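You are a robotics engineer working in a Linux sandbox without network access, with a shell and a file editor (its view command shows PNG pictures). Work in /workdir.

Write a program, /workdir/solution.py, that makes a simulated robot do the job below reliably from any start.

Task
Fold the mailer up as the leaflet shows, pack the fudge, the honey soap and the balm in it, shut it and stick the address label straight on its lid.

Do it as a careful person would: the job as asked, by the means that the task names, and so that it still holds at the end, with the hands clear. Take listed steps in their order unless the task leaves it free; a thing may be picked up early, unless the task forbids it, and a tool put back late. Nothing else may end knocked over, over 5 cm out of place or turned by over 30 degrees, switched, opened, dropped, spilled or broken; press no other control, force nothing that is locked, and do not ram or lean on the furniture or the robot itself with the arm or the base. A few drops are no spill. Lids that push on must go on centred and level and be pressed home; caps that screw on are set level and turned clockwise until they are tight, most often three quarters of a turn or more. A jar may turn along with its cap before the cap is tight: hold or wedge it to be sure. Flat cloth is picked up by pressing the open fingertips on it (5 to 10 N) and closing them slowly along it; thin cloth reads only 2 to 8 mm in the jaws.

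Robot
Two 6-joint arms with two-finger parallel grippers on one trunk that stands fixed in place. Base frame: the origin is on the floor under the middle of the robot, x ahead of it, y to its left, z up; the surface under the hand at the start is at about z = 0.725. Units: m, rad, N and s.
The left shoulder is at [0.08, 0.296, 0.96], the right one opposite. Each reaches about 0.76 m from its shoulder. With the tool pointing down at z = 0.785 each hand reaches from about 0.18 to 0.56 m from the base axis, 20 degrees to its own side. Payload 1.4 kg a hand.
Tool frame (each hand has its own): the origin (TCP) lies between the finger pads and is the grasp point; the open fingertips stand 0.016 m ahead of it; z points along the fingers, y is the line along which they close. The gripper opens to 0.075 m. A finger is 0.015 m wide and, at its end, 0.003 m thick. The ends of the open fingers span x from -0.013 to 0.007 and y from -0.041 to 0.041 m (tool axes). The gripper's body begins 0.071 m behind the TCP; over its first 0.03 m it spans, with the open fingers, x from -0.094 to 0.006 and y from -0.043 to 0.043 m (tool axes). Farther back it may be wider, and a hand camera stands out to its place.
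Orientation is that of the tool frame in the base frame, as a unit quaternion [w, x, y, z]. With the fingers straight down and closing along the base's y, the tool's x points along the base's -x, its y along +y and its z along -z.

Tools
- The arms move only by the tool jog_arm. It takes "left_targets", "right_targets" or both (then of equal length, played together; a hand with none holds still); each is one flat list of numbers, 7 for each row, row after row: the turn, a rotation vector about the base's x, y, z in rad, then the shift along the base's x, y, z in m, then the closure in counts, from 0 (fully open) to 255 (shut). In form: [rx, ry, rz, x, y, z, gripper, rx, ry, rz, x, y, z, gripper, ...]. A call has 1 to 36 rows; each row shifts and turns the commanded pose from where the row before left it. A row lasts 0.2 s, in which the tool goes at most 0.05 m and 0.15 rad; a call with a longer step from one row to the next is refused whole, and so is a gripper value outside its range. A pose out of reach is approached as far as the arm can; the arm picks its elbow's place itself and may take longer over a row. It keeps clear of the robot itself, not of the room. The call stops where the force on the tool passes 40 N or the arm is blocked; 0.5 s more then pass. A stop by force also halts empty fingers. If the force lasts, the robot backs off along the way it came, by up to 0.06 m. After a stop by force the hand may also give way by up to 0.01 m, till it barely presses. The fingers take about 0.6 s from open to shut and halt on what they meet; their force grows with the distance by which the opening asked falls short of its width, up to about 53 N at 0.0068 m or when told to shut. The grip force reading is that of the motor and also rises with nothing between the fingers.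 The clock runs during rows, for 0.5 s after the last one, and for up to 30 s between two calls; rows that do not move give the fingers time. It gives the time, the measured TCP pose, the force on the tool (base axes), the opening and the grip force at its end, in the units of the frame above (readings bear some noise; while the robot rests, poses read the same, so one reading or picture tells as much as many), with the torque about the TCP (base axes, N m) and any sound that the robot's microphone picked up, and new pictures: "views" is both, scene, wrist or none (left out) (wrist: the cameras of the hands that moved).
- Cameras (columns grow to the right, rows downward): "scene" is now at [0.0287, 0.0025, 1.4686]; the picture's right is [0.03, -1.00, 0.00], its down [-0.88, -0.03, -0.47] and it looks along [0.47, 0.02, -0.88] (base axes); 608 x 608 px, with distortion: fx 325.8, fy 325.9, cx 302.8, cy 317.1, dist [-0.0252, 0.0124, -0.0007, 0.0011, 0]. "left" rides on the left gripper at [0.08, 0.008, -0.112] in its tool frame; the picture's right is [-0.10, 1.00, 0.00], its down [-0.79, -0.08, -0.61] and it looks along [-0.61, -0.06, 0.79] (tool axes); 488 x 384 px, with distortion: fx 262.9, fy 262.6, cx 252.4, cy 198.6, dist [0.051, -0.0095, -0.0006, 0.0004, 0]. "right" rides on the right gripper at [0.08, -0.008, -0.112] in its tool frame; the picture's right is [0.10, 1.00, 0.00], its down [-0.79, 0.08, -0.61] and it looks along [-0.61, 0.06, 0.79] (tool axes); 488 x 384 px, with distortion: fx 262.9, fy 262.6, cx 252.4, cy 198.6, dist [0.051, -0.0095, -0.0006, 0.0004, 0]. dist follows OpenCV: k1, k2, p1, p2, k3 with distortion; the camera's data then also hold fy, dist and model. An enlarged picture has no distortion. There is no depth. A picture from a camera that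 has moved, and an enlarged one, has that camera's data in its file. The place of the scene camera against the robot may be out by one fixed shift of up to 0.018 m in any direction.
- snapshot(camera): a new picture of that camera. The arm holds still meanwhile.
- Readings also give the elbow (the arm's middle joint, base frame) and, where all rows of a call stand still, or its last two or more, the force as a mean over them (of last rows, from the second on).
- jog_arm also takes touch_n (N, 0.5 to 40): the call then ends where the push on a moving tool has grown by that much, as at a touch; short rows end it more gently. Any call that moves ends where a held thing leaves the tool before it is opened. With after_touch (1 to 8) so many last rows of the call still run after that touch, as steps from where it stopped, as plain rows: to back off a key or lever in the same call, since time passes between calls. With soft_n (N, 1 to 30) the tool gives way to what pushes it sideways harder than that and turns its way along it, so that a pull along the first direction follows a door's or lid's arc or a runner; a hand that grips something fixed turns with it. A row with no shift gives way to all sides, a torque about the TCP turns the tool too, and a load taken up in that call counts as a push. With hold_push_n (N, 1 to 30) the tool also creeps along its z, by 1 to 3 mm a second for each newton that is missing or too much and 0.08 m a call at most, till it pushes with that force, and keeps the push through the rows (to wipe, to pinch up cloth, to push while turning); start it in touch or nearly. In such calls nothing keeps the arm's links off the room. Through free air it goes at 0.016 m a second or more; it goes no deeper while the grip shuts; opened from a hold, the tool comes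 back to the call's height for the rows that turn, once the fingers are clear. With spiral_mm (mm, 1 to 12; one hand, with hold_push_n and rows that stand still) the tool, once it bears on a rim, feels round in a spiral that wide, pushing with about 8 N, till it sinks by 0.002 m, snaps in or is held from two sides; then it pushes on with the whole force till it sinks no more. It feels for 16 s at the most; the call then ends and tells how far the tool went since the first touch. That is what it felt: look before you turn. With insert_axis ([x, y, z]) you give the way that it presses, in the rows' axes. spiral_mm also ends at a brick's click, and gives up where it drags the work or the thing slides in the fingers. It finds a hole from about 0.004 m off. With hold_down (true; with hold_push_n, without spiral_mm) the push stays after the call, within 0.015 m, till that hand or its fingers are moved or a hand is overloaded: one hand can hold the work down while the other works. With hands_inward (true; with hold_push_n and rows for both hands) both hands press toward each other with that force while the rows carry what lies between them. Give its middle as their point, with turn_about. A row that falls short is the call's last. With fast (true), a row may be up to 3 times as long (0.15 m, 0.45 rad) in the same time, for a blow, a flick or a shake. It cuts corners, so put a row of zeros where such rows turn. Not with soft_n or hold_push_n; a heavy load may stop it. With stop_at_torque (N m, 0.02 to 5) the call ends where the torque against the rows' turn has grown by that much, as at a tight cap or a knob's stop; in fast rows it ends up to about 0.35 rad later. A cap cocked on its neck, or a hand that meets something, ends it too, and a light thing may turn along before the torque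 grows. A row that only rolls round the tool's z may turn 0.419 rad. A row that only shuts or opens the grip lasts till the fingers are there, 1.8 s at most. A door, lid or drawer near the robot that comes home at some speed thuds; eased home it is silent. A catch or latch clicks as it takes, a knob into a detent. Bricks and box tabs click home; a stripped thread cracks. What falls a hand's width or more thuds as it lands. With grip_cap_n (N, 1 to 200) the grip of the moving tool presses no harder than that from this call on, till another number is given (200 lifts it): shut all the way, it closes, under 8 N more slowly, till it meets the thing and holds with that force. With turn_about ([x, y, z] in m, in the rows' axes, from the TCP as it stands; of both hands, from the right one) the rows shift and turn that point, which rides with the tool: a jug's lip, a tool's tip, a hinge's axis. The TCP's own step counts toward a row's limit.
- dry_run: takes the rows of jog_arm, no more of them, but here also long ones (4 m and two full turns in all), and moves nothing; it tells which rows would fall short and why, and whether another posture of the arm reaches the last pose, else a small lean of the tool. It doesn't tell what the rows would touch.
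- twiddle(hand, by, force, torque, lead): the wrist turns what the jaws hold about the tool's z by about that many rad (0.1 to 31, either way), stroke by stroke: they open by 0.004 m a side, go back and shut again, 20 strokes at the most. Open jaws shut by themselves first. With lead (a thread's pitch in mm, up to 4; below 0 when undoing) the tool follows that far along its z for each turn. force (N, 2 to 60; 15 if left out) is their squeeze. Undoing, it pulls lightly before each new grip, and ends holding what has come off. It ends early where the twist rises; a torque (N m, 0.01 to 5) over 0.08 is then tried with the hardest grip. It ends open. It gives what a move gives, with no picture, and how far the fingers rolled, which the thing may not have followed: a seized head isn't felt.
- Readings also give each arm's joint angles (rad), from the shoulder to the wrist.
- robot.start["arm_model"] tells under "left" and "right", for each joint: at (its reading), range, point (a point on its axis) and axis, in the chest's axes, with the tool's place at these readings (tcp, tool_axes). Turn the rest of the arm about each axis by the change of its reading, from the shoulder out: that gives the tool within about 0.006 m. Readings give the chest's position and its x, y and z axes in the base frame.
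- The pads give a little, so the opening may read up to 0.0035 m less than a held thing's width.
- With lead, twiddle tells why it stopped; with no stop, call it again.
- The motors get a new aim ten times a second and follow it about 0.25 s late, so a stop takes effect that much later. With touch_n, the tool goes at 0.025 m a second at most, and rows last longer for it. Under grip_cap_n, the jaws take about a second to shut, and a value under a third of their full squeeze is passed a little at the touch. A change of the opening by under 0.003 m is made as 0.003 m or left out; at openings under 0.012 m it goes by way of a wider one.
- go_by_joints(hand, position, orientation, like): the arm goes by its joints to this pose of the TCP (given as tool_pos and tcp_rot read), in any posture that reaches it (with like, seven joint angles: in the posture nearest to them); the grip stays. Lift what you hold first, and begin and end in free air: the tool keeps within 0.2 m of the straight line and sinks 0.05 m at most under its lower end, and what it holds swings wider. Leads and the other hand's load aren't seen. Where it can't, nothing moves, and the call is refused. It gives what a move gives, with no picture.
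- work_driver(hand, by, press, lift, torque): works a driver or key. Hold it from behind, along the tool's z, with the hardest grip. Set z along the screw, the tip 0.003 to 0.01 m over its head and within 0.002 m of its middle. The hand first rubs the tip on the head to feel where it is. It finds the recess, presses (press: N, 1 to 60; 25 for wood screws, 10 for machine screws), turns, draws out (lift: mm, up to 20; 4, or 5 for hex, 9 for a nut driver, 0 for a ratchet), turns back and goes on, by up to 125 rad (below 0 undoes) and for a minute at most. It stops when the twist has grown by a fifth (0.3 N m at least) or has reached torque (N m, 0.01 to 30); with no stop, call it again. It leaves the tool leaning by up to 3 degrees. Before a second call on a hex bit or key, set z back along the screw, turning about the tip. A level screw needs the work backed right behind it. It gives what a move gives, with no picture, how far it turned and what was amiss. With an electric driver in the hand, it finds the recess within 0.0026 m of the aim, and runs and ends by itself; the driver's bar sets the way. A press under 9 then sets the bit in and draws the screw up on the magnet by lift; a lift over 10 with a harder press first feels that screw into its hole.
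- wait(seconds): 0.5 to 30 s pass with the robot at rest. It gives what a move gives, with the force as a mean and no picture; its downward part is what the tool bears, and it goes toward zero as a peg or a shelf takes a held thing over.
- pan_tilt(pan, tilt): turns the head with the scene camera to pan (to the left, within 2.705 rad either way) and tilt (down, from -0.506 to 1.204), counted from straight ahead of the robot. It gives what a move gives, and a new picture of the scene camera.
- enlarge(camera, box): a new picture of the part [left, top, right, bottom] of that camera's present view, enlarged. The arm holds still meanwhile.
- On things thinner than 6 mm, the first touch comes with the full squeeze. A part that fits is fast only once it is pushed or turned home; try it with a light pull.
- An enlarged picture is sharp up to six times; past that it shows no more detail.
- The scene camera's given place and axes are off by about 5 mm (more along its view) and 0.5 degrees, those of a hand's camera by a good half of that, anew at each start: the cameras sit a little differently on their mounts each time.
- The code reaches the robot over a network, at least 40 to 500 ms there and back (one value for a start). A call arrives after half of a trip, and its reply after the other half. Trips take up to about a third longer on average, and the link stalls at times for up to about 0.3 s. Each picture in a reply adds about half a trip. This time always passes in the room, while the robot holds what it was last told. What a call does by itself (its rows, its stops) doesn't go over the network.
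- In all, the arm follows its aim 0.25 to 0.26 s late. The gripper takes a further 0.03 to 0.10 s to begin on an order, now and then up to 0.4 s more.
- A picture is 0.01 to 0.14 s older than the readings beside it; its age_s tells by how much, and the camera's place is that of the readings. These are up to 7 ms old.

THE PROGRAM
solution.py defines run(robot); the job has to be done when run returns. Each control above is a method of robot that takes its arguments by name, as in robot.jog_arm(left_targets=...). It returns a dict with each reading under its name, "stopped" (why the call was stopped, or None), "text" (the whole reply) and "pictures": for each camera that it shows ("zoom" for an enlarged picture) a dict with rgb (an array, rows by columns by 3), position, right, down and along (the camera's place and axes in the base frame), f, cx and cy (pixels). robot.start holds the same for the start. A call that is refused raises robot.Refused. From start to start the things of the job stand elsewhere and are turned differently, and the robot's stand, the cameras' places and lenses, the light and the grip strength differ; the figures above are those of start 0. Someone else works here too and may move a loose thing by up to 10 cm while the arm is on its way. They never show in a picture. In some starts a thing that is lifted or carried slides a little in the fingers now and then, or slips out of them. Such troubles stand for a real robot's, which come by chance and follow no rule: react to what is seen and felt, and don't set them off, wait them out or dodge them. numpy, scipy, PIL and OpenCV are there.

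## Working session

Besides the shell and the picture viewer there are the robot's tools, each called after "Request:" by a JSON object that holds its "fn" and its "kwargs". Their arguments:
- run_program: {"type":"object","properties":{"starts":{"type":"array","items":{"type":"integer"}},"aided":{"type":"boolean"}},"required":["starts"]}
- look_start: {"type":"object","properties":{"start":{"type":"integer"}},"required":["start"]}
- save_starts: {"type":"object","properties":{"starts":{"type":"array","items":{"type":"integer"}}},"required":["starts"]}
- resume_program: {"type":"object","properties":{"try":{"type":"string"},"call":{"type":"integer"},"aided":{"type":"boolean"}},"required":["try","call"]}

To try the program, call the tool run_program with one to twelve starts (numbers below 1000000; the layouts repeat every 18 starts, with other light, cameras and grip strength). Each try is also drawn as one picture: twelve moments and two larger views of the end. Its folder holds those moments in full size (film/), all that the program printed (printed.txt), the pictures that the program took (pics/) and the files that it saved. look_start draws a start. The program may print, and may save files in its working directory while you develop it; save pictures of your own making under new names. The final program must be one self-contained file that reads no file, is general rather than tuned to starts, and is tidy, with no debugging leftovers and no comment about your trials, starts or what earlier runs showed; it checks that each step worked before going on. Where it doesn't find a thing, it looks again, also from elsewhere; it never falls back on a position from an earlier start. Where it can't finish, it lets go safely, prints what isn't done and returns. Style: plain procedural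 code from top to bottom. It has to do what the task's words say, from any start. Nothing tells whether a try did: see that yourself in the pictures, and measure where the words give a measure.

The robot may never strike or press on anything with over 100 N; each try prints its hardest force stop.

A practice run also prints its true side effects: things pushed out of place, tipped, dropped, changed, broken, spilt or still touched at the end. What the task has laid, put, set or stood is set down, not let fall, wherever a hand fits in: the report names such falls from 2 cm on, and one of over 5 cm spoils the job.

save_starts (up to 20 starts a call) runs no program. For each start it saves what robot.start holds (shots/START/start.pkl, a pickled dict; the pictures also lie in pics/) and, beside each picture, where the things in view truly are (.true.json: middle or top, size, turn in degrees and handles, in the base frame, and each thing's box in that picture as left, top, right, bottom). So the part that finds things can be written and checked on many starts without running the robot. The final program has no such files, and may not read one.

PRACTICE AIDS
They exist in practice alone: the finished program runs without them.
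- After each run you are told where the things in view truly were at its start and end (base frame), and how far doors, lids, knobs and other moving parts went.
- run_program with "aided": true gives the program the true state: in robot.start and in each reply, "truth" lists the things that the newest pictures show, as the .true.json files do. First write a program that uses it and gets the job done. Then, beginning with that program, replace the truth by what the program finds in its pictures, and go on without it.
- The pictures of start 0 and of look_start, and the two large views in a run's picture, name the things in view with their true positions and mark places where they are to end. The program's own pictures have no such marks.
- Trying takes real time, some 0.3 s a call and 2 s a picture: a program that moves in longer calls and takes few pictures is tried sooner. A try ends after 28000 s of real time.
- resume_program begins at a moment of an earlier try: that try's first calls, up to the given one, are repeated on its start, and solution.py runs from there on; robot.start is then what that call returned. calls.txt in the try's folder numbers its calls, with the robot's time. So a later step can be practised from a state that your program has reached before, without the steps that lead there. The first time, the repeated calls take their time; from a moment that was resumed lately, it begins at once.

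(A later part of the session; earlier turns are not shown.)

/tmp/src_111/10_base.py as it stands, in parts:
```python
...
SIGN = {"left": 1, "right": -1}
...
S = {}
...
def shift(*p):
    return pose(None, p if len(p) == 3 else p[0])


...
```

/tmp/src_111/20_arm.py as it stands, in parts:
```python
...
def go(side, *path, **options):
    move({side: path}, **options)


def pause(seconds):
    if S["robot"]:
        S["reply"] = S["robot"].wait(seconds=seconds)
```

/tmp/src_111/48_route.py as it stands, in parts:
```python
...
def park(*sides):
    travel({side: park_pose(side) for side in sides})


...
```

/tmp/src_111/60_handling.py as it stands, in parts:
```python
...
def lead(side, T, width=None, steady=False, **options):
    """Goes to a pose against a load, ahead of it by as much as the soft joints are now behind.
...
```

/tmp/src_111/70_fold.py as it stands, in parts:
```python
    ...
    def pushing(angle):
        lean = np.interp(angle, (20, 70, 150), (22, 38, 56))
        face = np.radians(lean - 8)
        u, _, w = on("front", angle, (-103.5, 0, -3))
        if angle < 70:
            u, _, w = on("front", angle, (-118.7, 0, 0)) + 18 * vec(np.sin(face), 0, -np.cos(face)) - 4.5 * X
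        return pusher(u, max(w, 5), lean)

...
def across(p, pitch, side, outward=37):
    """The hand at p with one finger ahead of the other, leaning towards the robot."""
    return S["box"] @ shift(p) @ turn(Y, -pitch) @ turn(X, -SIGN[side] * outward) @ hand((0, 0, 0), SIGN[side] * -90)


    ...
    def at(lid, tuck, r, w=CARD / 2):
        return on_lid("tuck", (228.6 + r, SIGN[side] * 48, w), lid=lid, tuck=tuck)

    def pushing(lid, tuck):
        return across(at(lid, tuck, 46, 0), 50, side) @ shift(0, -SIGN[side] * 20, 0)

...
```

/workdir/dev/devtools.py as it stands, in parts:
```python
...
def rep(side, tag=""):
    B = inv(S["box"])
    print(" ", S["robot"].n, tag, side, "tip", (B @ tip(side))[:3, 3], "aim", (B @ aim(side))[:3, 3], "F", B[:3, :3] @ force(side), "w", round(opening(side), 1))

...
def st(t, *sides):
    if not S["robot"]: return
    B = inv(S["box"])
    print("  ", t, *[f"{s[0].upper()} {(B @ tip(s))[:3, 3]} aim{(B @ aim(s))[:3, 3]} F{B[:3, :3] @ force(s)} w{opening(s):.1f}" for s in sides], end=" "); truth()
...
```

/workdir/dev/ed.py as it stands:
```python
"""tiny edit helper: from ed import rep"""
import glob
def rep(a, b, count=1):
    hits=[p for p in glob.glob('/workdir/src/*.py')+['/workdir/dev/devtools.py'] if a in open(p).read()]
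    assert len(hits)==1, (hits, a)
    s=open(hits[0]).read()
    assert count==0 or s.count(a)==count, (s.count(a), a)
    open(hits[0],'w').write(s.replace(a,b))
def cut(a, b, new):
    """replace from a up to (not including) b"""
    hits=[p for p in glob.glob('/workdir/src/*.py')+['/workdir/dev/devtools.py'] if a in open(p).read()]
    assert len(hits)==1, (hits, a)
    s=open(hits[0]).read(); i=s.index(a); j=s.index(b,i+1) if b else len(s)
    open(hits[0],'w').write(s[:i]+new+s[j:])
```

```bash
cd /workdir; cat > dev/e.sh <<'E'
#!/bin/bash
# e.sh < edits : runs an edit script
(echo "import sys; sys.path.insert(0,'/workdir/dev'); from ed import *"; cat) | python -
E
chmod +x dev/e.sh; tail -n +2 /tmp/e.py | dev/e.sh; V='("shut",1)' python dev/build.py r 110_start3 balm 110_start5 balm 110_start3 lwing
cat > dev/k.sh <<'E'
#!/bin/bash
# k.sh RUN [FROM] [WIDTH]: log without the angles of finished walls
for d in $(ls -d /workdir/runs/$1*); do echo "== $(basename $d)"; sed -n "/${2:-.}/,\$p" $d/log.txt | grep -v "^ *look" | sed -E 's/ (B|F|Lbe|Lfe|Li|Lo|Lt|Rbe|Rfe|Ri|Ro|Rt)=(8[7-9]|9[0-4])\b//g; s/, 72[56]\]/]/; s/ +/ /g; s/\[ /[/g' | cut -c1-${3:-170}; done
E
chmod +x dev/k.sh
```

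```text
resume 110_start3 call 521
resume 110_start5 call 552
resume 110_start3 call 599
```

Request:
{"fn": "resume_program", "kwargs": {"try": "110_start3", "call": 521, "aided": true}}

```text
start 3: the program ran to its end; ended at 1374 s after 133 calls; force stops 0; side effects: none; picture: runs/112_start3/film.png
truly, at the start (base frame, m): mailer middle [0.273, -0.121, 0.726], turned -97.0 degrees; fudge middle [0.429, 0.136, 0.734], turned -81.0 degrees; mailer inside top [0.277, -0.121, 0.728], turned -97.0 degrees; honey soap middle [0.207, 0.241, 0.734], turned 128.0 degrees; balm middle [0.36, 0.41, 0.734], turned 176.0 degrees; address label middle [0.34, -0.417, 0.8], turned -118.0 degrees; mailer back wall middle [0.36, -0.131, 0.726], turned to -0.0 degrees (shut 90.0, open 0.0); mailer lid middle [0.446, -0.141, 0.726], turned to -0.0 degrees (shut 90.0, open 0.0); mailer right back ear middle [0.345, -0.245, 0.726], turned to 0.0 degrees (shut 90.0, open 0.0); mailer left back ear middle [0.372, -0.017, 0.726], turned to 0.0 degrees (shut 90.0, open 0.0); mailer right lid wing middle [0.434, -0.246, 0.726], turned to 0.0 degrees (shut 90.0, open 0.0); mailer left lid wing middle [0.459, -0.037, 0.726], turned to 0.0 degrees (shut 90.0, open 0.0); mailer right outer wall middle [0.258, -0.245, 0.726], turned to -0.0 degrees (shut 90.0, open 0.0); mailer tuck flap middle [0.528, -0.151, 0.726], turned to -0.0 degrees (shut 90.0, open 0.0); mailer left outer wall middle [0.287, 0.003, 0.726], turned to -0.0 degrees (shut 90.0, open 0.0); mailer left inner wall middle [0.296, 0.072, 0.726], turned to 0.0 degrees (shut 90.0, open 0.0)
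truly, at the end (base frame, m): mailer middle [0.378, -0.025, 0.726], turned -94.0 degrees; fudge middle [0.381, -0.071, 0.737], turned -2.0 degrees; mailer inside top [0.382, -0.025, 0.728], turned -94.0 degrees; honey soap middle [0.386, -0.023, 0.737], turned -2.0 degrees; balm middle [0.388, 0.025, 0.737], turned 84.0 degrees; address label middle [0.34, -0.417, 0.8], turned -118.0 degrees; label feeder middle [0.376, -0.436, 0.762], turned -118.0 degrees; mailer right wall top middle [0.371, -0.115, 0.789], turned to 91.7 degrees (shut 90.0, open 0.0); mailer right outer wall middle [0.37, -0.118, 0.758], turned to 89.6 degrees (shut 90.0, open 0.0); mailer right front ear middle [0.339, -0.112, 0.757], turned to 89.5 degrees (shut 90.0, open 0.0); mailer right inner wall middle [0.371, -0.111, 0.758], turned to 87.6 degrees (shut 90.0, open 0.0)
truly, parts that move: mailer back wall turns from 90 (shut) to 0 (open) degrees: -0 at the start, -0.1 to 152 on the way, 89.3 at the end; mailer lid turns from 90 (shut) to 0 (open) degrees: -0 at the start, -49.4 to 90.6 on the way, 90.6 at the end; mailer right back ear turns from 90 (shut) to 0 (open) degrees: 0 at the start, -26.1 to 148.4 on the way, 89.5 at the end; mailer left back ear turns from 90 (shut) to 0 (open) degrees: 0 at the start, -42.2 to 149.3 on the way, 89.5 at the end; mailer right lid wing turns from 90 (shut) to 0 (open) degrees: 0 at the start, 0 to 160.3 on the way, 95.3 at the end; mailer left lid wing turns from 90 (shut) to 0 (open) degrees: 0 at the start, 0 to 162.9 on the way, 92.7 at the end; mailer right outer wall turns from 90 (shut) to 0 (open) degrees: -0 at the start, -0 to 90.4 on the way, 89.6 at the end; mailer tuck flap turns from 90 (shut) to 0 (open) degrees: -0 at the start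, -1.2 to 119.9 on the way, 89 at the end
ALL DONE
```

```bash
cd /workdir; dev/k.sh 112 | sed '/MARK tuck/,/MARK lwing/d'
```

```text
== 112_start3
 wall L [-34.5 91.5 40.8] aim[-45.8 96.7 34. ] F[-2.9 1.6 13.1] w9.0 T 526 box[401, 4],-88,0 Lw=31 L=-26
 SEEN [410.9 5.2] 3.2 lw=34 l=-26
 around R [117.6 -45.9 192.4] aim[118.3 -48. 191.4] F[-5.2 -1.3 -1.2] w60.3 T 528 box[401, 4],-88,0 Lw=31 L=-26 T=-1
 [stop] 529 stopped in row 2 (right hand): the held thing left the tool; the commanded pose is now the measured one
 pinched R [113.5 -46.6 191. ] aim[118.3 -48. 191.4] F[-1.9 -1.1 2.3] w2.9 T 530 box[402, 4],-87,0 Lw=31 L=-30 T=42
 45 R [97.1 -46.3 197.9] aim[97.8 -49.4 196.4] F[4.9 1. 2.7] w2.7 T 531 box[402, 4],-87,0 Lw=31 L=-24 T=43
 65 R [84.5 -47.4 191.7] aim[83. -51.3 188.7] F[2.8 1.7 1.9] w2.9 T 532 box[402, 4],-87,0 Lw=31 L=-23 T=62
 88 R [78.4 -49.7 181.6] aim[76.3 -52. 175.4] F[0.5 1.6 3.5] w2.7 T 533 box[402, 4],-87,0 Lw=31 L=-25 T=85
 open R [66.7 -46.4 179.5] aim[60.8 -48. 172.2] F[2.7 1.4 1.4] w39.8 T 534 box[402, 4],-87,0 Lw=31 L=-21 T=64
 92 R [56.1 -46.3 172.3] aim[45.2 -49.9 156.8] F[2. -0. 4.] w39.8 T 535 box[402, 4],-87,0 Lw=31 L=-19 T=71
 106 R [54.2 -46.5 166.4] aim[37.7 -51.8 140.5] F[-0.1 -1.5 4.9] w40.2 T 536 box[402, 4],-87,0 L=-20 T=81
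 118 R [50.1 -47.2 149.2] aim[31.3 -53.9 122.8] F[1.5 0.1 5.1] w40.2 T 537 box[402, 4],-87,0 L=-20 T=120
 128 R [36. -53.8 120.7] aim[30.6 -54.8 115.7] F[0.3 -0.5 2.3] w39.7 T 538 box[402, 4],-87,0 L=-27
 134 R [44.7 -48.7 131.7] aim[45.8 -48.8 132.8] F[-0.5 -0.2 1.6] w39.7 T 539 box[402, 4],-87,0 L=-27 T=66
 SEEN [412.7 4.7] 3.4 lw=34 l=-27
T 544 box[402, 4],-87,0 Lw=32 L=-27
 tuck 74.31966872766915
 place [381.9 -19.7 0. ] 0.1 staying 28.0 72 []
 SEEN [380.1 -22.6] -0.2 lw=100 l=-13 rw=100
T 622 box[369, -23],-91,0 Rw=95
 rim L [-10.9 92. 64.5] aim[-11.3 100.5 55. ] F[-1.1 0.9 9.6] w0.0 T 627 box[369, -23],-91,0 Lw=93 L=-12 T=65
 behind R [64.1 -9.7 139.7] aim[64.8 -8. 138.5] F[-1.4 -1.8 0.7] w75.0 T 629 box[370, -23],-91,0 Lw=93 L=-9 Rw=95 T=66
 (0, 15) R [28.3 -7. 143.3] aim[27.8 -6.3 144.6] F[4. 0.9 0.1] w75.0 T 630 box[370, -23],-91,0 Lw=93 L=-1 Rw=95 T=66
 (15, 10) R [2.4 -7.1 146.3] aim[-3. -7.3 146.6] F[2.4 2.2 -1.1] w75.0 T 631 box[369, -23],-91,0 Lw=93 L=10 Rw=95 T=66
 (28, 5) R [-19.3 -7.5 145.4] aim[-27.5 -8.4 142.3] F[2. -0.8 1.4] w75.0 T 632 box[367, -24],-93,0 Lw=93 L=22 Rw=95 T=66
 (40, 0) R [-35.4 -7.4 134.9] aim[-46.3 -9. 132.1] F[0.7 0.1 1.8] w75.0 T 633 box[367, -24],-93,0 Lw=93 L=35 Rw=95 T=66
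 (48, -6) R [-47.4 -7.9 128.4] aim[-58.1 -9.6 127.8] F[-0.7 -2.2 1.6] w75.0 T 634 box[367, -24],-93,0 Lw=93 L=45 Rw=95 T=66
 (50, -8, 52.0) R [-42.9 -8.1 126.9] aim[-48.4 -9.3 126.9] F[-2.2 -1.4 1.9] w52.0 T 635 box[360, -26],-96,0 Lw=93 L=47 Rw=95 T=66
 (50, 78) R [-39.4 -9. 118.3] aim[-36.4 -9.4 119.4] F[1. 0.9 1.3] w39.2 T 636 box[359, -26],-97,0 Lw=93 L=50 Rw=95 T=82
 (51, 92) R [-34.4 -9.8 115.9] aim[-27. -8.4 118.7] F[-0.1 3.4 2.7] w33.8 T 637 box[359, -26],-97,0 Lw=93 L=49 Rw=95 T=104
 (52, 103) R [-26.4 -7.3 115.2] aim[-23.6 -7.1 116.7] F[0.6 1.4 0.8] w30.9 T 640 box[371, -25],-96,0 Lw=93 L=50 Rw=95 T=105
 (54, 112) R [-25.5 -7.3 111.1] aim[-25.6 -7.8 111.7] F[0.8 2.5 1.1] w30.2 T 641 box[376, -25],-96,0 Lw=93 L=54 Rw=95 T=105
 (62, 114) R [-31.6 -5.7 102.3] aim[-33.3 -8.6 98.7] F[-0.2 0.1 3.1] w30.4 T 642 box[377, -25],-96,0 Lw=93 L=59 Rw=95 T=104
 (71, 110) R [-34.9 -6.5 86.9] aim[-39.8 -11. 79.9] F[0.3 1.1 3.7] w30.2 T 643 box[380, -24],-95,0 Lw=93 L=69 Rw=95 T=104
 (73, 22, 35.0) R [-50.8 -12.9 81. ] aim[-54.1 -13.6 80.4] F[-1.1 -0.7 0.1] w33.3 T 644 box[378, -25],-94,0 Lw=93 L=76 Rw=95 T=101
 (76, 14, 40.0) R [-53.4 -9.4 82.7] aim[-53.9 -8.8 82.5] F[-1.6 -1. 1. ] w40.3 T 645 box[378, -25],-94,0 Lw=93 L=76 Rw=95 T=101
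 (83, 8, 42.0) R [-53.7 -7.6 75. ] aim[-54.6 -7.4 73.5] F[-3.2 -3.1 2.1] w40.3 T 646 box[378, -25],-94,0 Lw=93 L=82 Rw=95 T=97
 (90, 5, 42.0) R [-54.6 -8.4 63.2] aim[-55.9 -7.9 62.4] F[-0.4 0.9 1.7] w40.3 T 647 box[378, -25],-94,0 Lw=93 L=89 Rw=95 T=90
 (92, 5, 42.0) R [-55.6 -6.8 61.4] aim[-56.3 -7.5 59.7] F[0.2 0.2 2.8] w40.3 T 648 box[378, -25],-94,0 Lw=93 L=90 Rw=95 T=89
 held R [-55.8 -7.1 61. ] aim[-56.3 -7.5 59.7] F[0. -1.3 1.4] w40.3 T 649 box[378, -25],-94,0 Lw=93 L=91 Rw=95 T=89
 SEEN [387.8 -24.6] -3.6 lw=100 l=96 rw=100
T 654 box[378, -25],-94,0
cpu 2.8 MARK shut call 654 t 1373.4
```

```bash
cd /workdir; dev/e.sh <<'E'
cut("""    def pushing(lid, tuck):
        return across(at(lid, tuck, 36""", """    back, lid, tuck = (""", """    def pushing(lid, tuck, r=45):
        return across(at(lid, tuck, r, 0), 50, side) @ shift(0, -SIGN[side] * 20, 0)

""")
cut("    go(side, (across(at(-26, 80, 35, -4)", "    park(side)\n    S[\"angles\"].update(lid=-20.0", """    go(side, (pushing(-27, 60, 35), 40.0), pushing(-27, 40, 35), pushing(-27, 40), pushing(-27, 66), speed=60)
    st("open", side)  #D
    for lid, tuck in ((-28, 84), (-29, 98), (-30, 110), (-32, 121), (-34, 130), (-35, 136)):
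        lead(side, pushing(lid, tuck), settle=1)
        st(tuck, side)  #D
    pause(6)
    go(side, pushing(-28, 100), pushing(-26, 65), pushing(-26, 65) @ shift(0, 0, -60), speed=80)
""")
rep("""S["angles"].update(lid=-20.0, tuck=78.0)""", """S["angles"].update(lid=-26.0, tuck=78.0)""")
rep("((52, 103), (54, 112), (62, 114), (71, 110))", "((52, 106), (54, 120), (62, 120), (71, 114))")
E
V='("shut",1)' python dev/build.py r 110_start3 balm 110_start5 balm 110_start3 lwing
```

```text
resume 110_start3 call 521
resume 110_start5 call 552
resume 110_start3 call 599
```

Request:
{"fn": "resume_program", "kwargs": {"try": "110_start5", "call": 552, "aided": true}}

```text
start 5: the program ran to its end; ended at 1151 s after 120 calls; force stops 0; side effects: none; picture: runs/113_start5/film.png
truly, at the start (base frame, m): mailer middle [0.306, -0.028, 0.726], turned -120.0 degrees; fudge middle [0.445, 0.267, 0.734], turned 16.0 degrees; mailer inside top [0.309, -0.03, 0.728], turned -120.0 degrees; honey soap middle [0.288, 0.272, 0.734], turned 141.0 degrees; balm middle [0.5, 0.152, 0.734], turned 79.0 degrees; address label middle [0.359, -0.339, 0.8], turned -110.0 degrees; mailer back wall middle [0.382, -0.072, 0.726], turned to -0.0 degrees (shut 90.0, open 0.0); mailer right back ear middle [0.323, -0.171, 0.726], turned to 0.0 degrees (shut 90.0, open 0.0); mailer right outer wall middle [0.243, -0.137, 0.726], turned to -0.0 degrees (shut 90.0, open 0.0); mailer front wall middle [0.23, 0.016, 0.726], turned to 0.0 degrees (shut 90.0, open 0.0); mailer lid middle [0.457, -0.116, 0.726], turned to -0.0 degrees (shut 90.0, open 0.0); mailer right wall top middle [0.226, -0.167, 0.726], turned to 0.0 degrees (shut 90.0, open 0.0); mailer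 left back ear middle [0.438, 0.028, 0.726], turned to 0.0 degrees (shut 90.0, open 0.0); mailer right front ear middle [0.173, -0.084, 0.726], turned to -0.0 degrees (shut 90.0, open 0.0); mailer right lid wing middle [0.404, -0.207, 0.726], turned to 0.0 degrees (shut 90.0, open 0.0); mailer left outer wall middle [0.368, 0.08, 0.726], turned to -0.0 degrees (shut 90.0, open 0.0)
truly, at the end (base frame, m): mailer middle [0.387, 0.041, 0.726], turned -90.0 degrees; fudge middle [0.391, -0.007, 0.737], turned 1.0 degrees; mailer inside top [0.391, 0.041, 0.728], turned -90.0 degrees; honey soap middle [0.391, 0.042, 0.737], turned -177.0 degrees; balm middle [0.394, 0.091, 0.737], turned 34.0 degrees; address label middle [0.359, -0.339, 0.8], turned -110.0 degrees; label feeder middle [0.397, -0.353, 0.762], turned -110.0 degrees; mailer left wall top middle [0.388, 0.131, 0.79], turned to 89.0 degrees (shut 90.0, open 0.0); mailer left front ear middle [0.356, 0.131, 0.757], turned to 89.5 degrees (shut 90.0, open 0.0); mailer left outer wall middle [0.388, 0.134, 0.758], turned to 89.6 degrees (shut 90.0, open 0.0); mailer left inner wall middle [0.388, 0.127, 0.759], turned to 90.3 degrees (shut 90.0, open 0.0); mailer left lid wing middle [0.389, 0.121, 0.764], turned to 94.5 degrees (shut 90.0, open 0.0); mailer left back ear middle [0.419, 0.131, 0.756], turned to 89.5 degrees (shut 90.0, open 0.0)
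truly, parts that move: mailer back wall turns from 90 (shut) to 0 (open) degrees: -0 at the start, -0.1 to 152.5 on the way, 89.9 at the end; mailer right back ear turns from 90 (shut) to 0 (open) degrees: 0 at the start, -27.1 to 149.4 on the way, 89.5 at the end; mailer right outer wall turns from 90 (shut) to 0 (open) degrees: -0 at the start, -0.1 to 90.4 on the way, 89.6 at the end; mailer front wall turns from 90 (shut) to 0 (open) degrees: 0 at the start, 0 to 139 on the way, 89.2 at the end; mailer lid turns from 90 (shut) to 0 (open) degrees: -0 at the start, -50.4 to 91.2 on the way, 91.2 at the end; mailer right wall top turns from 90 (shut) to 0 (open) degrees: 0 at the start, 0 to 99.5 on the way, 92.1 at the end; mailer left back ear turns from 90 (shut) to 0 (open) degrees: 0 at the start, -42.9 to 150.3 on the way, 89.5 at the end; mailer right front ear turns from 90 (shut) to 0 (open) degrees: -0 at the start, -8.4 to 149.5 on the way, 89.5 at the end
ALL DONE
```

```bash
cd /workdir; dev/k.sh 113 | sed '/MARK tuck/,/MARK lwing/d'
```

```text
== 113_start5
 wall L [-34.3 91.7 40.7] aim[-44.4 97.8 33.1] F[-1.6 1.5 14.1] w9.0 T 558 box[405, 7],-86,0 Lw=27 L=-26
 SEEN [426.5 8. ] 4.6 lw=30 l=-26
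 around R [117.8 -48.2 193.1] aim[118.8 -48. 191.2] F[-3. -1. 1.1] w59.6 T 560 box[406, 7],-86,0 Lw=27 L=-26 Rw=-1 T=-1
 pinched R [115.2 -47. 192.8] aim[118.8 -48. 191.2] F[0.8 -0.7 2.6] w3.4 T 561 box[407, 7],-85,0 L=-32 Rw=-1 T=43
 45 R [98.1 -46.9 198. ] aim[96.6 -49. 194.4] F[5. 1.9 3.1] w2.9 T 562 box[407, 7],-85,0 Lw=27 L=-26 Rw=-1 T=45
 65 R [86.7 -48.5 192.4] aim[81.4 -50.2 185.8] F[3.8 1.2 2.7] w2.9 T 563 box[407, 7],-85,0 Lw=27 L=-25 Rw=-1 T=64
 88 R [78.6 -48.7 181.7] aim[73.2 -49.6 171.2] F[0.1 0.6 3. ] w2.9 T 564 box[407, 7],-85,0 Lw=27 L=-26 Rw=-1 T=86
 open R [71. -47.8 188.2] aim[66.2 -48. 182.3] F[3.7 1.5 -0.6] w40.1 T 565 box[407, 7],-85,0 Lw=27 L=-20 Rw=-1 T=54
 84 R [60.9 -47.4 176.7] aim[53.7 -48.3 166. ] F[2. -0.4 2. ] w40.3 T 566 box[407, 7],-85,0 Lw=27 L=-21 Rw=-1 T=68
 98 R [61.2 -47.2 170.6] aim[47.9 -49.1 151.5] F[-1.4 -2.5 2.8] w40.3 T 567 box[407, 7],-85,0 L=-22 Rw=-1 T=76
 110 R [60.3 -47. 161.6] aim[40.4 -50.2 134.3] F[0.5 -2.4 6.1] w40.5 T 568 box[407, 7],-85,0 L=-24 Rw=-1 T=93
 121 R [50.3 -48.5 136.3] aim[35.9 -51.6 117.4] F[-1.1 -0.1 4.2] w40.3 T 569 box[407, 7],-85,0 L=-28 Rw=-1 T=136
 130 R [51.3 -48.7 126.2] aim[46. -50.8 117. ] F[-2.8 -1.9 2.9] w40.1 T 570 box[407, 7],-85,0 L=-33 Rw=-1 T=144
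 136 R [59.2 -47.8 128.5] aim[56.9 -49.9 121.9] F[-2.3 -0.8 3. ] w40.1 T 571 box[407, 7],-85,0 L=-36 Rw=-1 T=143
 SEEN [428.1 7.7] 4.6 lw=29 l=-29
T 575 box[407, 7],-86,0 Lw=27 L=-28
 tuck 70.34166218265358
 rim L [-11.2 91.1 65.3] aim[-9.9 99.8 56.4] F[1.1 1. 9.2] w0.0 T 645 box[385, 40],-89,0 Lw=97 L=-13 T=84
 behind R [64.8 -8.3 140. ] aim[65.2 -8. 138.4] F[-0.5 -0.4 1.5] w75.0 T 647 box[385, 40],-89,0 Lw=97 L=-13 Rw=94 T=84
 (0, 15) R [29. -8.2 143.2] aim[27.6 -7.7 144.1] F[3.6 2.5 -0.8] w75.0 T 648 box[385, 40],-89,0 Lw=97 L=-1 Rw=94 T=84
 (15, 10) R [1.6 -7. 146.2] aim[-3.9 -7.5 146.3] F[5. 2.8 -1. ] w75.0 T 649 box[384, 40],-89,0 Lw=96 L=10 Rw=94 T=84
 (28, 5) R [-20. -7.3 145.1] aim[-27.6 -8.7 142. ] F[-2.8 -5.1 -0.5] w75.0 T 650 box[383, 40],-90,0 Lw=96 L=22 Rw=94 T=84
 (40, 0) R [-36.2 -7.8 136.2] aim[-45.7 -9.6 132. ] F[-1.9 -3.7 2.4] w75.0 T 651 box[383, 40],-90,0 Lw=96 L=35 Rw=94 T=84
 (48, -6) R [-48.9 -7.8 128.7] aim[-56.7 -9.7 126.5] F[-3.2 -3.4 1.2] w75.0 T 652 box[383, 40],-90,0 Lw=96 L=47 Rw=94 T=84
 (50, -8, 52.0) R [-41.8 -8.1 127.4] aim[-45.5 -9.7 125.1] F[-3.4 -2.1 2. ] w52.1 T 653 box[379, 39],-92,0 Lw=96 L=49 Rw=94 T=84
 (50, 78) R [-35.2 -9.1 117.8] aim[-34.7 -9.9 117.4] F[2.9 2.7 1.5] w39.3 T 654 box[378, 39],-92,0 Lw=96 L=50 Rw=94 T=90
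 (51, 92) R [-30.4 -9. 117.3] aim[-29.4 -8.8 116.7] F[-0.8 -2. 0.6] w33.6 T 655 box[378, 38],-92,0 Lw=96 L=48 Rw=94 T=108
 (52, 106) R [-28.5 -8.4 113. ] aim[-26.7 -7.5 113.4] F[1. 1.8 1.9] w30.9 T 658 box[381, 39],-92,0 Lw=96 L=51 Rw=94 T=116
 (54, 120) R [-24.1 -6.9 111.8] aim[-25. -7.6 110.7] F[1.1 1.6 1.5] w27.1 T 659 box[387, 41],-93,0 Lw=94 L=53 Rw=94 T=123
 (62, 120) R [-30.9 -6.1 101.4] aim[-32.9 -9.1 97. ] F[0.5 0.1 3.9] w27.1 T 660 box[387, 41],-93,0 Lw=94 L=59 Rw=94 T=123
 (71, 114) R [-37.3 -6.1 84.5] aim[-39.2 -11. 79. ] F[0.4 1.4 2.6] w27.9 T 661 box[388, 41],-93,0 Lw=94 L=70 Rw=94 T=116
 (73, 22, 35.0) R [-43.2 -9.2 82.6] aim[-49.1 -13.2 80.3] F[2.6 2.8 -1.8] w34.0 T 662 box[389, 41],-90,0 Lw=94 L=75 Rw=94 T=101
 (76, 14, 40.0) R [-49.8 -8.1 84.8] aim[-56.7 -12. 81. ] F[-1.1 -2.6 0.9] w39.9 T 663 box[389, 41],-90,0 Lw=94 L=75 Rw=94 T=101
 (83, 8, 42.0) R [-53.1 -8.6 75.2] aim[-61.3 -12. 70.7] F[-0.8 -3.1 1.2] w42.8 T 664 box[388, 41],-90,0 Lw=94 L=82 Rw=94 T=97
 (90, 5, 42.0) R [-55.5 -9. 63.3] aim[-63.4 -11.4 59.6] F[-0.4 -0.8 3.1] w42.8 T 665 box[387, 41],-90,0 Lw=94 L=90 Rw=94 T=90
 (92, 5, 42.0) R [-56.3 -8.1 61.4] aim[-62.8 -10.3 56.9] F[-2.7 -3.5 5.3] w42.8 T 666 box[387, 41],-90,0 Lw=94 L=91 Rw=94 T=88
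 held R [-56.6 -8.5 61.3] aim[-62.8 -10.3 56.9] F[-1.6 -2.4 6. ] w42.8 T 667 box[387, 41],-90,0 Lw=94 L=91 Rw=94 T=88
 SEEN [407.2 40. ] -0.4 lw=99 l=96 rw=93
T 672 box[387, 41],-90,0 Lw=94
cpu 2.0 MARK shut call 672 t 1151.1
```

```bash
cd /workdir; dev/e.sh <<'E'
rep("((-28, 84), (-29, 98), (-30, 110), (-32, 121), (-34, 130), (-35, 136))", "((-28, 84), (-29, 98), (-30, 108), (-32, 117), (-34, 127))")
E
cat dev/o32.py | head -50; cat dev/o41.py; cat src/30_cam.py src/46_things.py
```

```text
exec(open('/workdir/dev/o24.py').read().split('if __name__')[0])
import traceback,time
DEBUG,WHY=1,[]
def truth(*a,**k):pass
st=show=photo=lab=goods=truth
_print=print
def print(*a,**k):
    if S.get("robot",1): _print(*a,**k)
def layout(n):
    s=pickle.load(open(f'/workdir/shots/{n}/start.pkl','rb'))
    S.clear(); S.update(robot=1,reply=s,scene=np.eye(4),angles={},firm=set(),things={},seen={},clicks=0,**{sd:read_arm(s,sd) for sd in SIDES})
    for sd in SIDES: S[sd]["aim"]=posture(sd,park_pose(sd))
    survey_table(view_of(s["pictures"]["scene"],"scene"))
    t=things(n); l=t['address label']; T=shift(*1e3*np.array(l['centre'][:2]),TABLE)@turn(Z,l['yaw']+90)
    S["things"].update(feeder=block(T @ shift(39, 0, 0), 116, 120, 75), label=block(T @ shift(-30, 0, 66), 25, 60, 9)); S["seen"]["label"]=T
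    S["box"]=lying(*1e3*np.array(t['mailer']['centre'][:2]),t['mailer']['yaw']+90)
    return t
A1={"back":80.,"lid":-25.,"left wing":28.}
A2={**A1,"front":82.,"back":66.}
A3={**A2,"right front ear":88.,"right back ear":88.}
A4={**A3,"left front ear":88.,"left back ear":88.,"front":88.,"back":88.,**{f"left {n}":90. for n in("outer","top","inner")}}
A5={**A4,**{f"right {n}":90. for n in("outer","top","inner")}}
A6={**A5,"lid":-20.,"tuck":78.}
A7={**A6,"right wing":93.,"lid":-15.}
A8={**A7,"left wing":93.}
STAGES={"back":(back_wall_steps,{}),"front":(raise_front_wall,A1),"rears":(right_ear_steps,A2),"lside":(left_side_steps,A3),"rside":(right_side_steps,A4),
 "pack":(over_tray,A5),"tuck":(tuck_steps,A5),"rwing":(lambda:wing_steps("right"),A6),"lwing":(lambda:wing_steps("left"),A7),"shut":(lid_steps,A8)}
if __name__=="__main__":
    layout(0); S["things"]={}; S["table"]=np.array([[[0,-900]],[[1000,-900]],[[1000,900]],[[0,900]]],np.float32)
    out={}
    for name in sys.argv[1:]:
        steps,A=STAGES[name]; t0=time.time()
        for p in itertools.product(range(280,461,20),range(-60,181,30),(-30,-15,0,15,30)):
            c,sw=rehearse(steps,80,box=lying(*p),angles=A)
            if c<80: out[p]=(c,np.vstack(sw).astype(np.float32))
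        pickle.dump(out,open(f'/tmp/map_{name}.pkl','wb')); print(name,len(out),time.time()-t0); out={}
exec(open('/workdir/dev/o32.py').read().split('if __name__=="__main__":\n    layout')[0])
n=int(sys.argv[1]); layout(n); steps,A=STAGES[sys.argv[2]]
S["things"]={k:v for k,v in S["things"].items() if k not in GOODS}
out=[]
for p in itertools.product(range(280,441,20),range(-60,181,20),(-30,-15,0,15,30)):
    c,sw=rehearse(steps,150,box=lying(*p),angles=A)
    if c<150: out.append((round(c),p,sorted(WHY,reverse=True)[:3]))
for o in sorted(out)[:14]: print(o[0],o[1],[(w[0],w[1][:2],w[2],w[3]) for w in o[2]])


# ---------------------------------------------------------------- cameras

def given_camera(picture):
    axes = np.stack([picture["right"], picture["down"], picture["along"]], 1)
    return pose(squared_up(axes), 1e3 * np.array(picture["position"]))


def view_of(picture, camera):
    """A picture with its lens, the best known pose of its camera and a measure of yellowness."""
    rgb = picture["rgb"][..., :3].astype(np.float32)
    view = {"rgb": rgb, "camera": camera, "f": vec(picture["f"], picture.get("fy") or picture["f"]),
            "centre": vec(picture["cx"], picture["cy"]), "dist": picture.get("dist"),
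            "yellow": (np.minimum(rgb[..., 0], rgb[..., 1]) - rgb[..., 2]) / (rgb.sum(-1) + 20)}
    if camera == "scene":
        view["pose"] = S["scene"] @ given_camera(picture)
    else:
        view["joints"] = joints(camera)
        view["pose"] = true_eye(S[camera], view["joints"])
    return view


def snapshot(camera):
    return view_of(S["robot"].snapshot(camera=camera)["pictures"][camera], camera)


def close_up(points, margin=10.0):
    """An enlarged scene picture that holds these points."""
    spots = project(S["overview"], points)
    middle, half = (spots.max(0) + spots.min(0)) / 2, max(51, (spots.max(0) - spots.min(0)).max() / 2 + margin)
    size = S["overview"]["rgb"].shape[0]
    half = min(half, size / 2 - 1)
    middle = np.clip(middle, half, size - 1 - half)
    box = [int(v) for v in (*(middle - half), *(middle + half))]
    return view_of(S["robot"].enlarge(camera="scene", box=box)["pictures"]["zoom"], "scene")


def project(view, points, camera_pose=None):
    c = apply(inv(view["pose"] if camera_pose is None else camera_pose), points)
    depth = np.maximum(c[..., 2], 1.0)
    x, y = c[..., 0] / depth, c[..., 1] / depth
    if view["dist"] is not None:
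        k1, k2, p1, p2, k3 = view["dist"]
        r2 = np.minimum(x * x + y * y, 3.0)
        k = 1 + r2 * (k1 + r2 * (k2 + r2 * k3))
        x, y = x * k + 2 * p1 * x * y + p2 * (r2 + 2 * x * x), y * k + p1 * (r2 + 2 * y * y) + 2 * p2 * x * y
    return np.stack([x, y], -1) * view["f"] + view["centre"]


def sample(image, spots, order=1):
    return map_coordinates(image, [spots[..., 1], spots[..., 0]], order=order, mode="constant")


def from_above(view, image, frame, xs, ys):
    """The image as it lies on the x-y plane of a frame: rows go with xs, columns with ys."""
    x, y = np.meshgrid(xs, ys, indexing="ij")
    spots = project(view, apply(frame, np.stack([x, y, 0 * x], -1))).astype(np.float32)
    return cv2.remap(image, spots[..., 0], spots[..., 1], cv2.INTER_LINEAR)


def unhidden(view):
    """1 where the picture shows the room, 0 at its rim and behind the shut fingers of its own hand."""
    mask = np.zeros(view["rgb"].shape[:2], np.uint8)
    mask[3:-3, 3:-3] = 1
    if view["camera"] != "scene":
        own = [(235, 148), (210, 200), (165, 250), (160, 275), (90, 285), (90, 384), (445, 384), (445, 285),
               (345, 270), (335, 240), (290, 195), (270, 148)]
        cv2.fillPoly(mask, [np.array(own)], 0)
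    return mask


# ---------------------------------------------------------------- finding the other things

THINGS = {  # colour, length, width, height of the top face, thickness of what has that colour
    "fudge": ("purple", 89, 47, 18, 18), "soap": ("green", 68, 43, 18, 18), "balm": ("white", 43, 43, 18, 0), "label": ("white", 85, 60, 75, 0)}
GRID = np.arange(100, 901, 2.0), np.arange(-700, 701, 2.0)


def colour(view, name):
    """How much (0 to 1) each pixel has this colour. White is judged against the table's brightness."""
    if name not in view:
        r, g, b = np.log(cv2.GaussianBlur(view["rgb"], (0, 0), 0.6) + 4).transpose(2, 0, 1)
        red, blue = r - g, b - g
        teal = np.minimum(-red - 0.15, blue + 0.2) / 0.1
        dim = np.median(r[teal > 0.5]) if np.mean(teal > 0.5) > 0.02 else np.percentile(r, 20)
        view.update(purple=(np.minimum(red + 0.15, blue) - 0.1) / 0.12, green=(np.minimum(-red, -blue) - 0.08) / 0.15, teal=teal,
                    white=np.minimum((r - dim - 0.45) / 0.45, (0.38 - np.maximum(np.abs(red), np.abs(blue))) / 0.15))
    return np.clip(view[name], 0, 1)


def shape_of(name):
    _, length, width, top, thick = THINGS[name]
    around = np.radians(np.arange(0, 360, 15))
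    outline = np.c_[np.cos(around), np.sin(around)] if length == width else np.array([(1, 1), (1, -1), (-1, -1), (-1, 1)])
    return np.array([(*p, w) for p in outline * (length / 2, width / 2) for w in (top, top - thick)])


def contrast(view, image, points, band):
    """How much more of the colour lies just inside the outline of these points than just outside it."""
    hull = cv2.convexHull(project(view, points).astype(np.float32))[:, 0]
    sides = np.roll(hull, -1, 0) - hull
    lengths = np.linalg.norm(sides, axis=1) + 1e-6
    spots = (hull + sides * np.linspace(0.08, 0.92, 9)[:, None, None, None]
             + (sides[:, ::-1] * (1, -1) / lengths[:, None]) * band * vec(-1, -0.4, 0.4, 1)[:, None, None])
    return np.nan_to_num(vec(0.5, 0.5, -0.5, -0.5) @ sample(image, spots)).mean(0) @ lengths / lengths.sum()


def fit_thing(view, name, T, steps=(8, 4, 2, 1, 0.4)):
    """Shifts and turns a thing from T till its outline matches; gives the quality of the match and the pose.

    A hand's camera is near enough to tell its distance as well.
    """
    shape, image = shape_of(name), colour(view, THINGS[name][0])
    scale = np.linalg.norm(np.diff(project(view, apply(T, [(0, 0, 18), (0, 1, 18)])), axis=0))
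    for step in steps:
        def rated(T):
            return contrast(view, image, apply(T, shape), max(1.5, 1.5 * step * scale, 1.5 * scale)), T

        axes = [X, Y] + [unit(apply(inv(T), view["pose"][:3, 3]) - shape.mean(0))] * (view["camera"] != "scene" and step < 4)
        tries = [shift(s * step * axis) for s in (1, -1) for axis in axes] + [turn(Z, s * 1.5 * step) for s in (1, -1) if name != "balm"]
        best = max((rated(T @ turn(Z, a)) for a in range(0, 180 if step == 8 and name != "balm" else 1, 15)), key=lambda found: found[0])
        while (better := max((rated(best[1] @ D) for D in tries), key=lambda found: found[0]))[0] > best[0] + 1e-4:
            best = better
        T = best[1]
    return best


def spot_thing(view, name):
    """The best match for a thing anywhere in a picture; None where there is none."""
    tint, length, width, top, _ = THINGS[name]
    image = colour(view, tint)
    r = np.hypot(*np.meshgrid(*[np.arange(-70, 71, 2.0)] * 2))
    inner, outer = r < width / 2, np.abs(r - np.hypot(length, width * (length != width)) / 2 - 11) < 5
    flat = from_above(view, image, shift(0, 0, TABLE + top), *GRID)
    score = cv2.filter2D(flat, -1, (inner / inner.sum() - outer / outer.sum()).astype(np.float32))
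    found = []
    while len(found) < 3 and score.max() > 0.3:
        i, j = np.unravel_index(score.argmax(), score.shape)
        found.append(fit_thing(view, name, shift(GRID[0][i], GRID[1][j], TABLE)))
        cv2.circle(score, (int(j), int(i)), 25, 0, -1)
    quality, T = max(found, key=lambda found: found[0], default=(0, None))
    return T if quality > 0.5 else None


def outlines(view, image):
    """Convex outlines on the table of the patches that have a colour, the largest first."""
    flat = from_above(view, image, shift(0, 0, TABLE), *GRID)
    flat = cv2.morphologyEx((flat > 0.5).astype(np.uint8), cv2.MORPH_OPEN, np.ones((5, 5), np.uint8))
    patches = sorted(cv2.findContours(flat, cv2.RETR_EXTERNAL, cv2.CHAIN_APPROX_SIMPLE)[0], key=cv2.contourArea, reverse=True)
    return [np.c_[GRID[0][p[:, 0, 1]], GRID[1][p[:, 0, 0]]].astype(np.float32) for p in patches if cv2.contourArea(p) > 1500]


def survey_table(view):
    """Notes the part of the table that is in sight and the leaflet that stands on it."""
    S["table"] = cv2.convexHull(np.vstack(outlines(view, colour(view, "teal"))))
    for patch in outlines(view, colour(view, "white")):
        if abs(patch[:, 1].mean()) < 400 and patch[:, 0].mean() > 550:
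            hull = cv2.approxPolyDP(cv2.convexHull(patch), 6, True)[:, 0]
            a, b = max(zip(hull, np.roll(hull, -1, 0)), key=lambda e: abs(e[0][1] - e[1][1]) - 1.5 * (e[0][0] + e[1][0]))
            foot = shift(*(a + b) / 2, TABLE) @ turn(Z, wrap(np.degrees(np.arctan2(*(b - a)[::-1])) - 90, 180))
            S["things"]["leaflet"] = block(foot @ turn(Y, 12), 0, np.linalg.norm(b - a), 280)
            return
```

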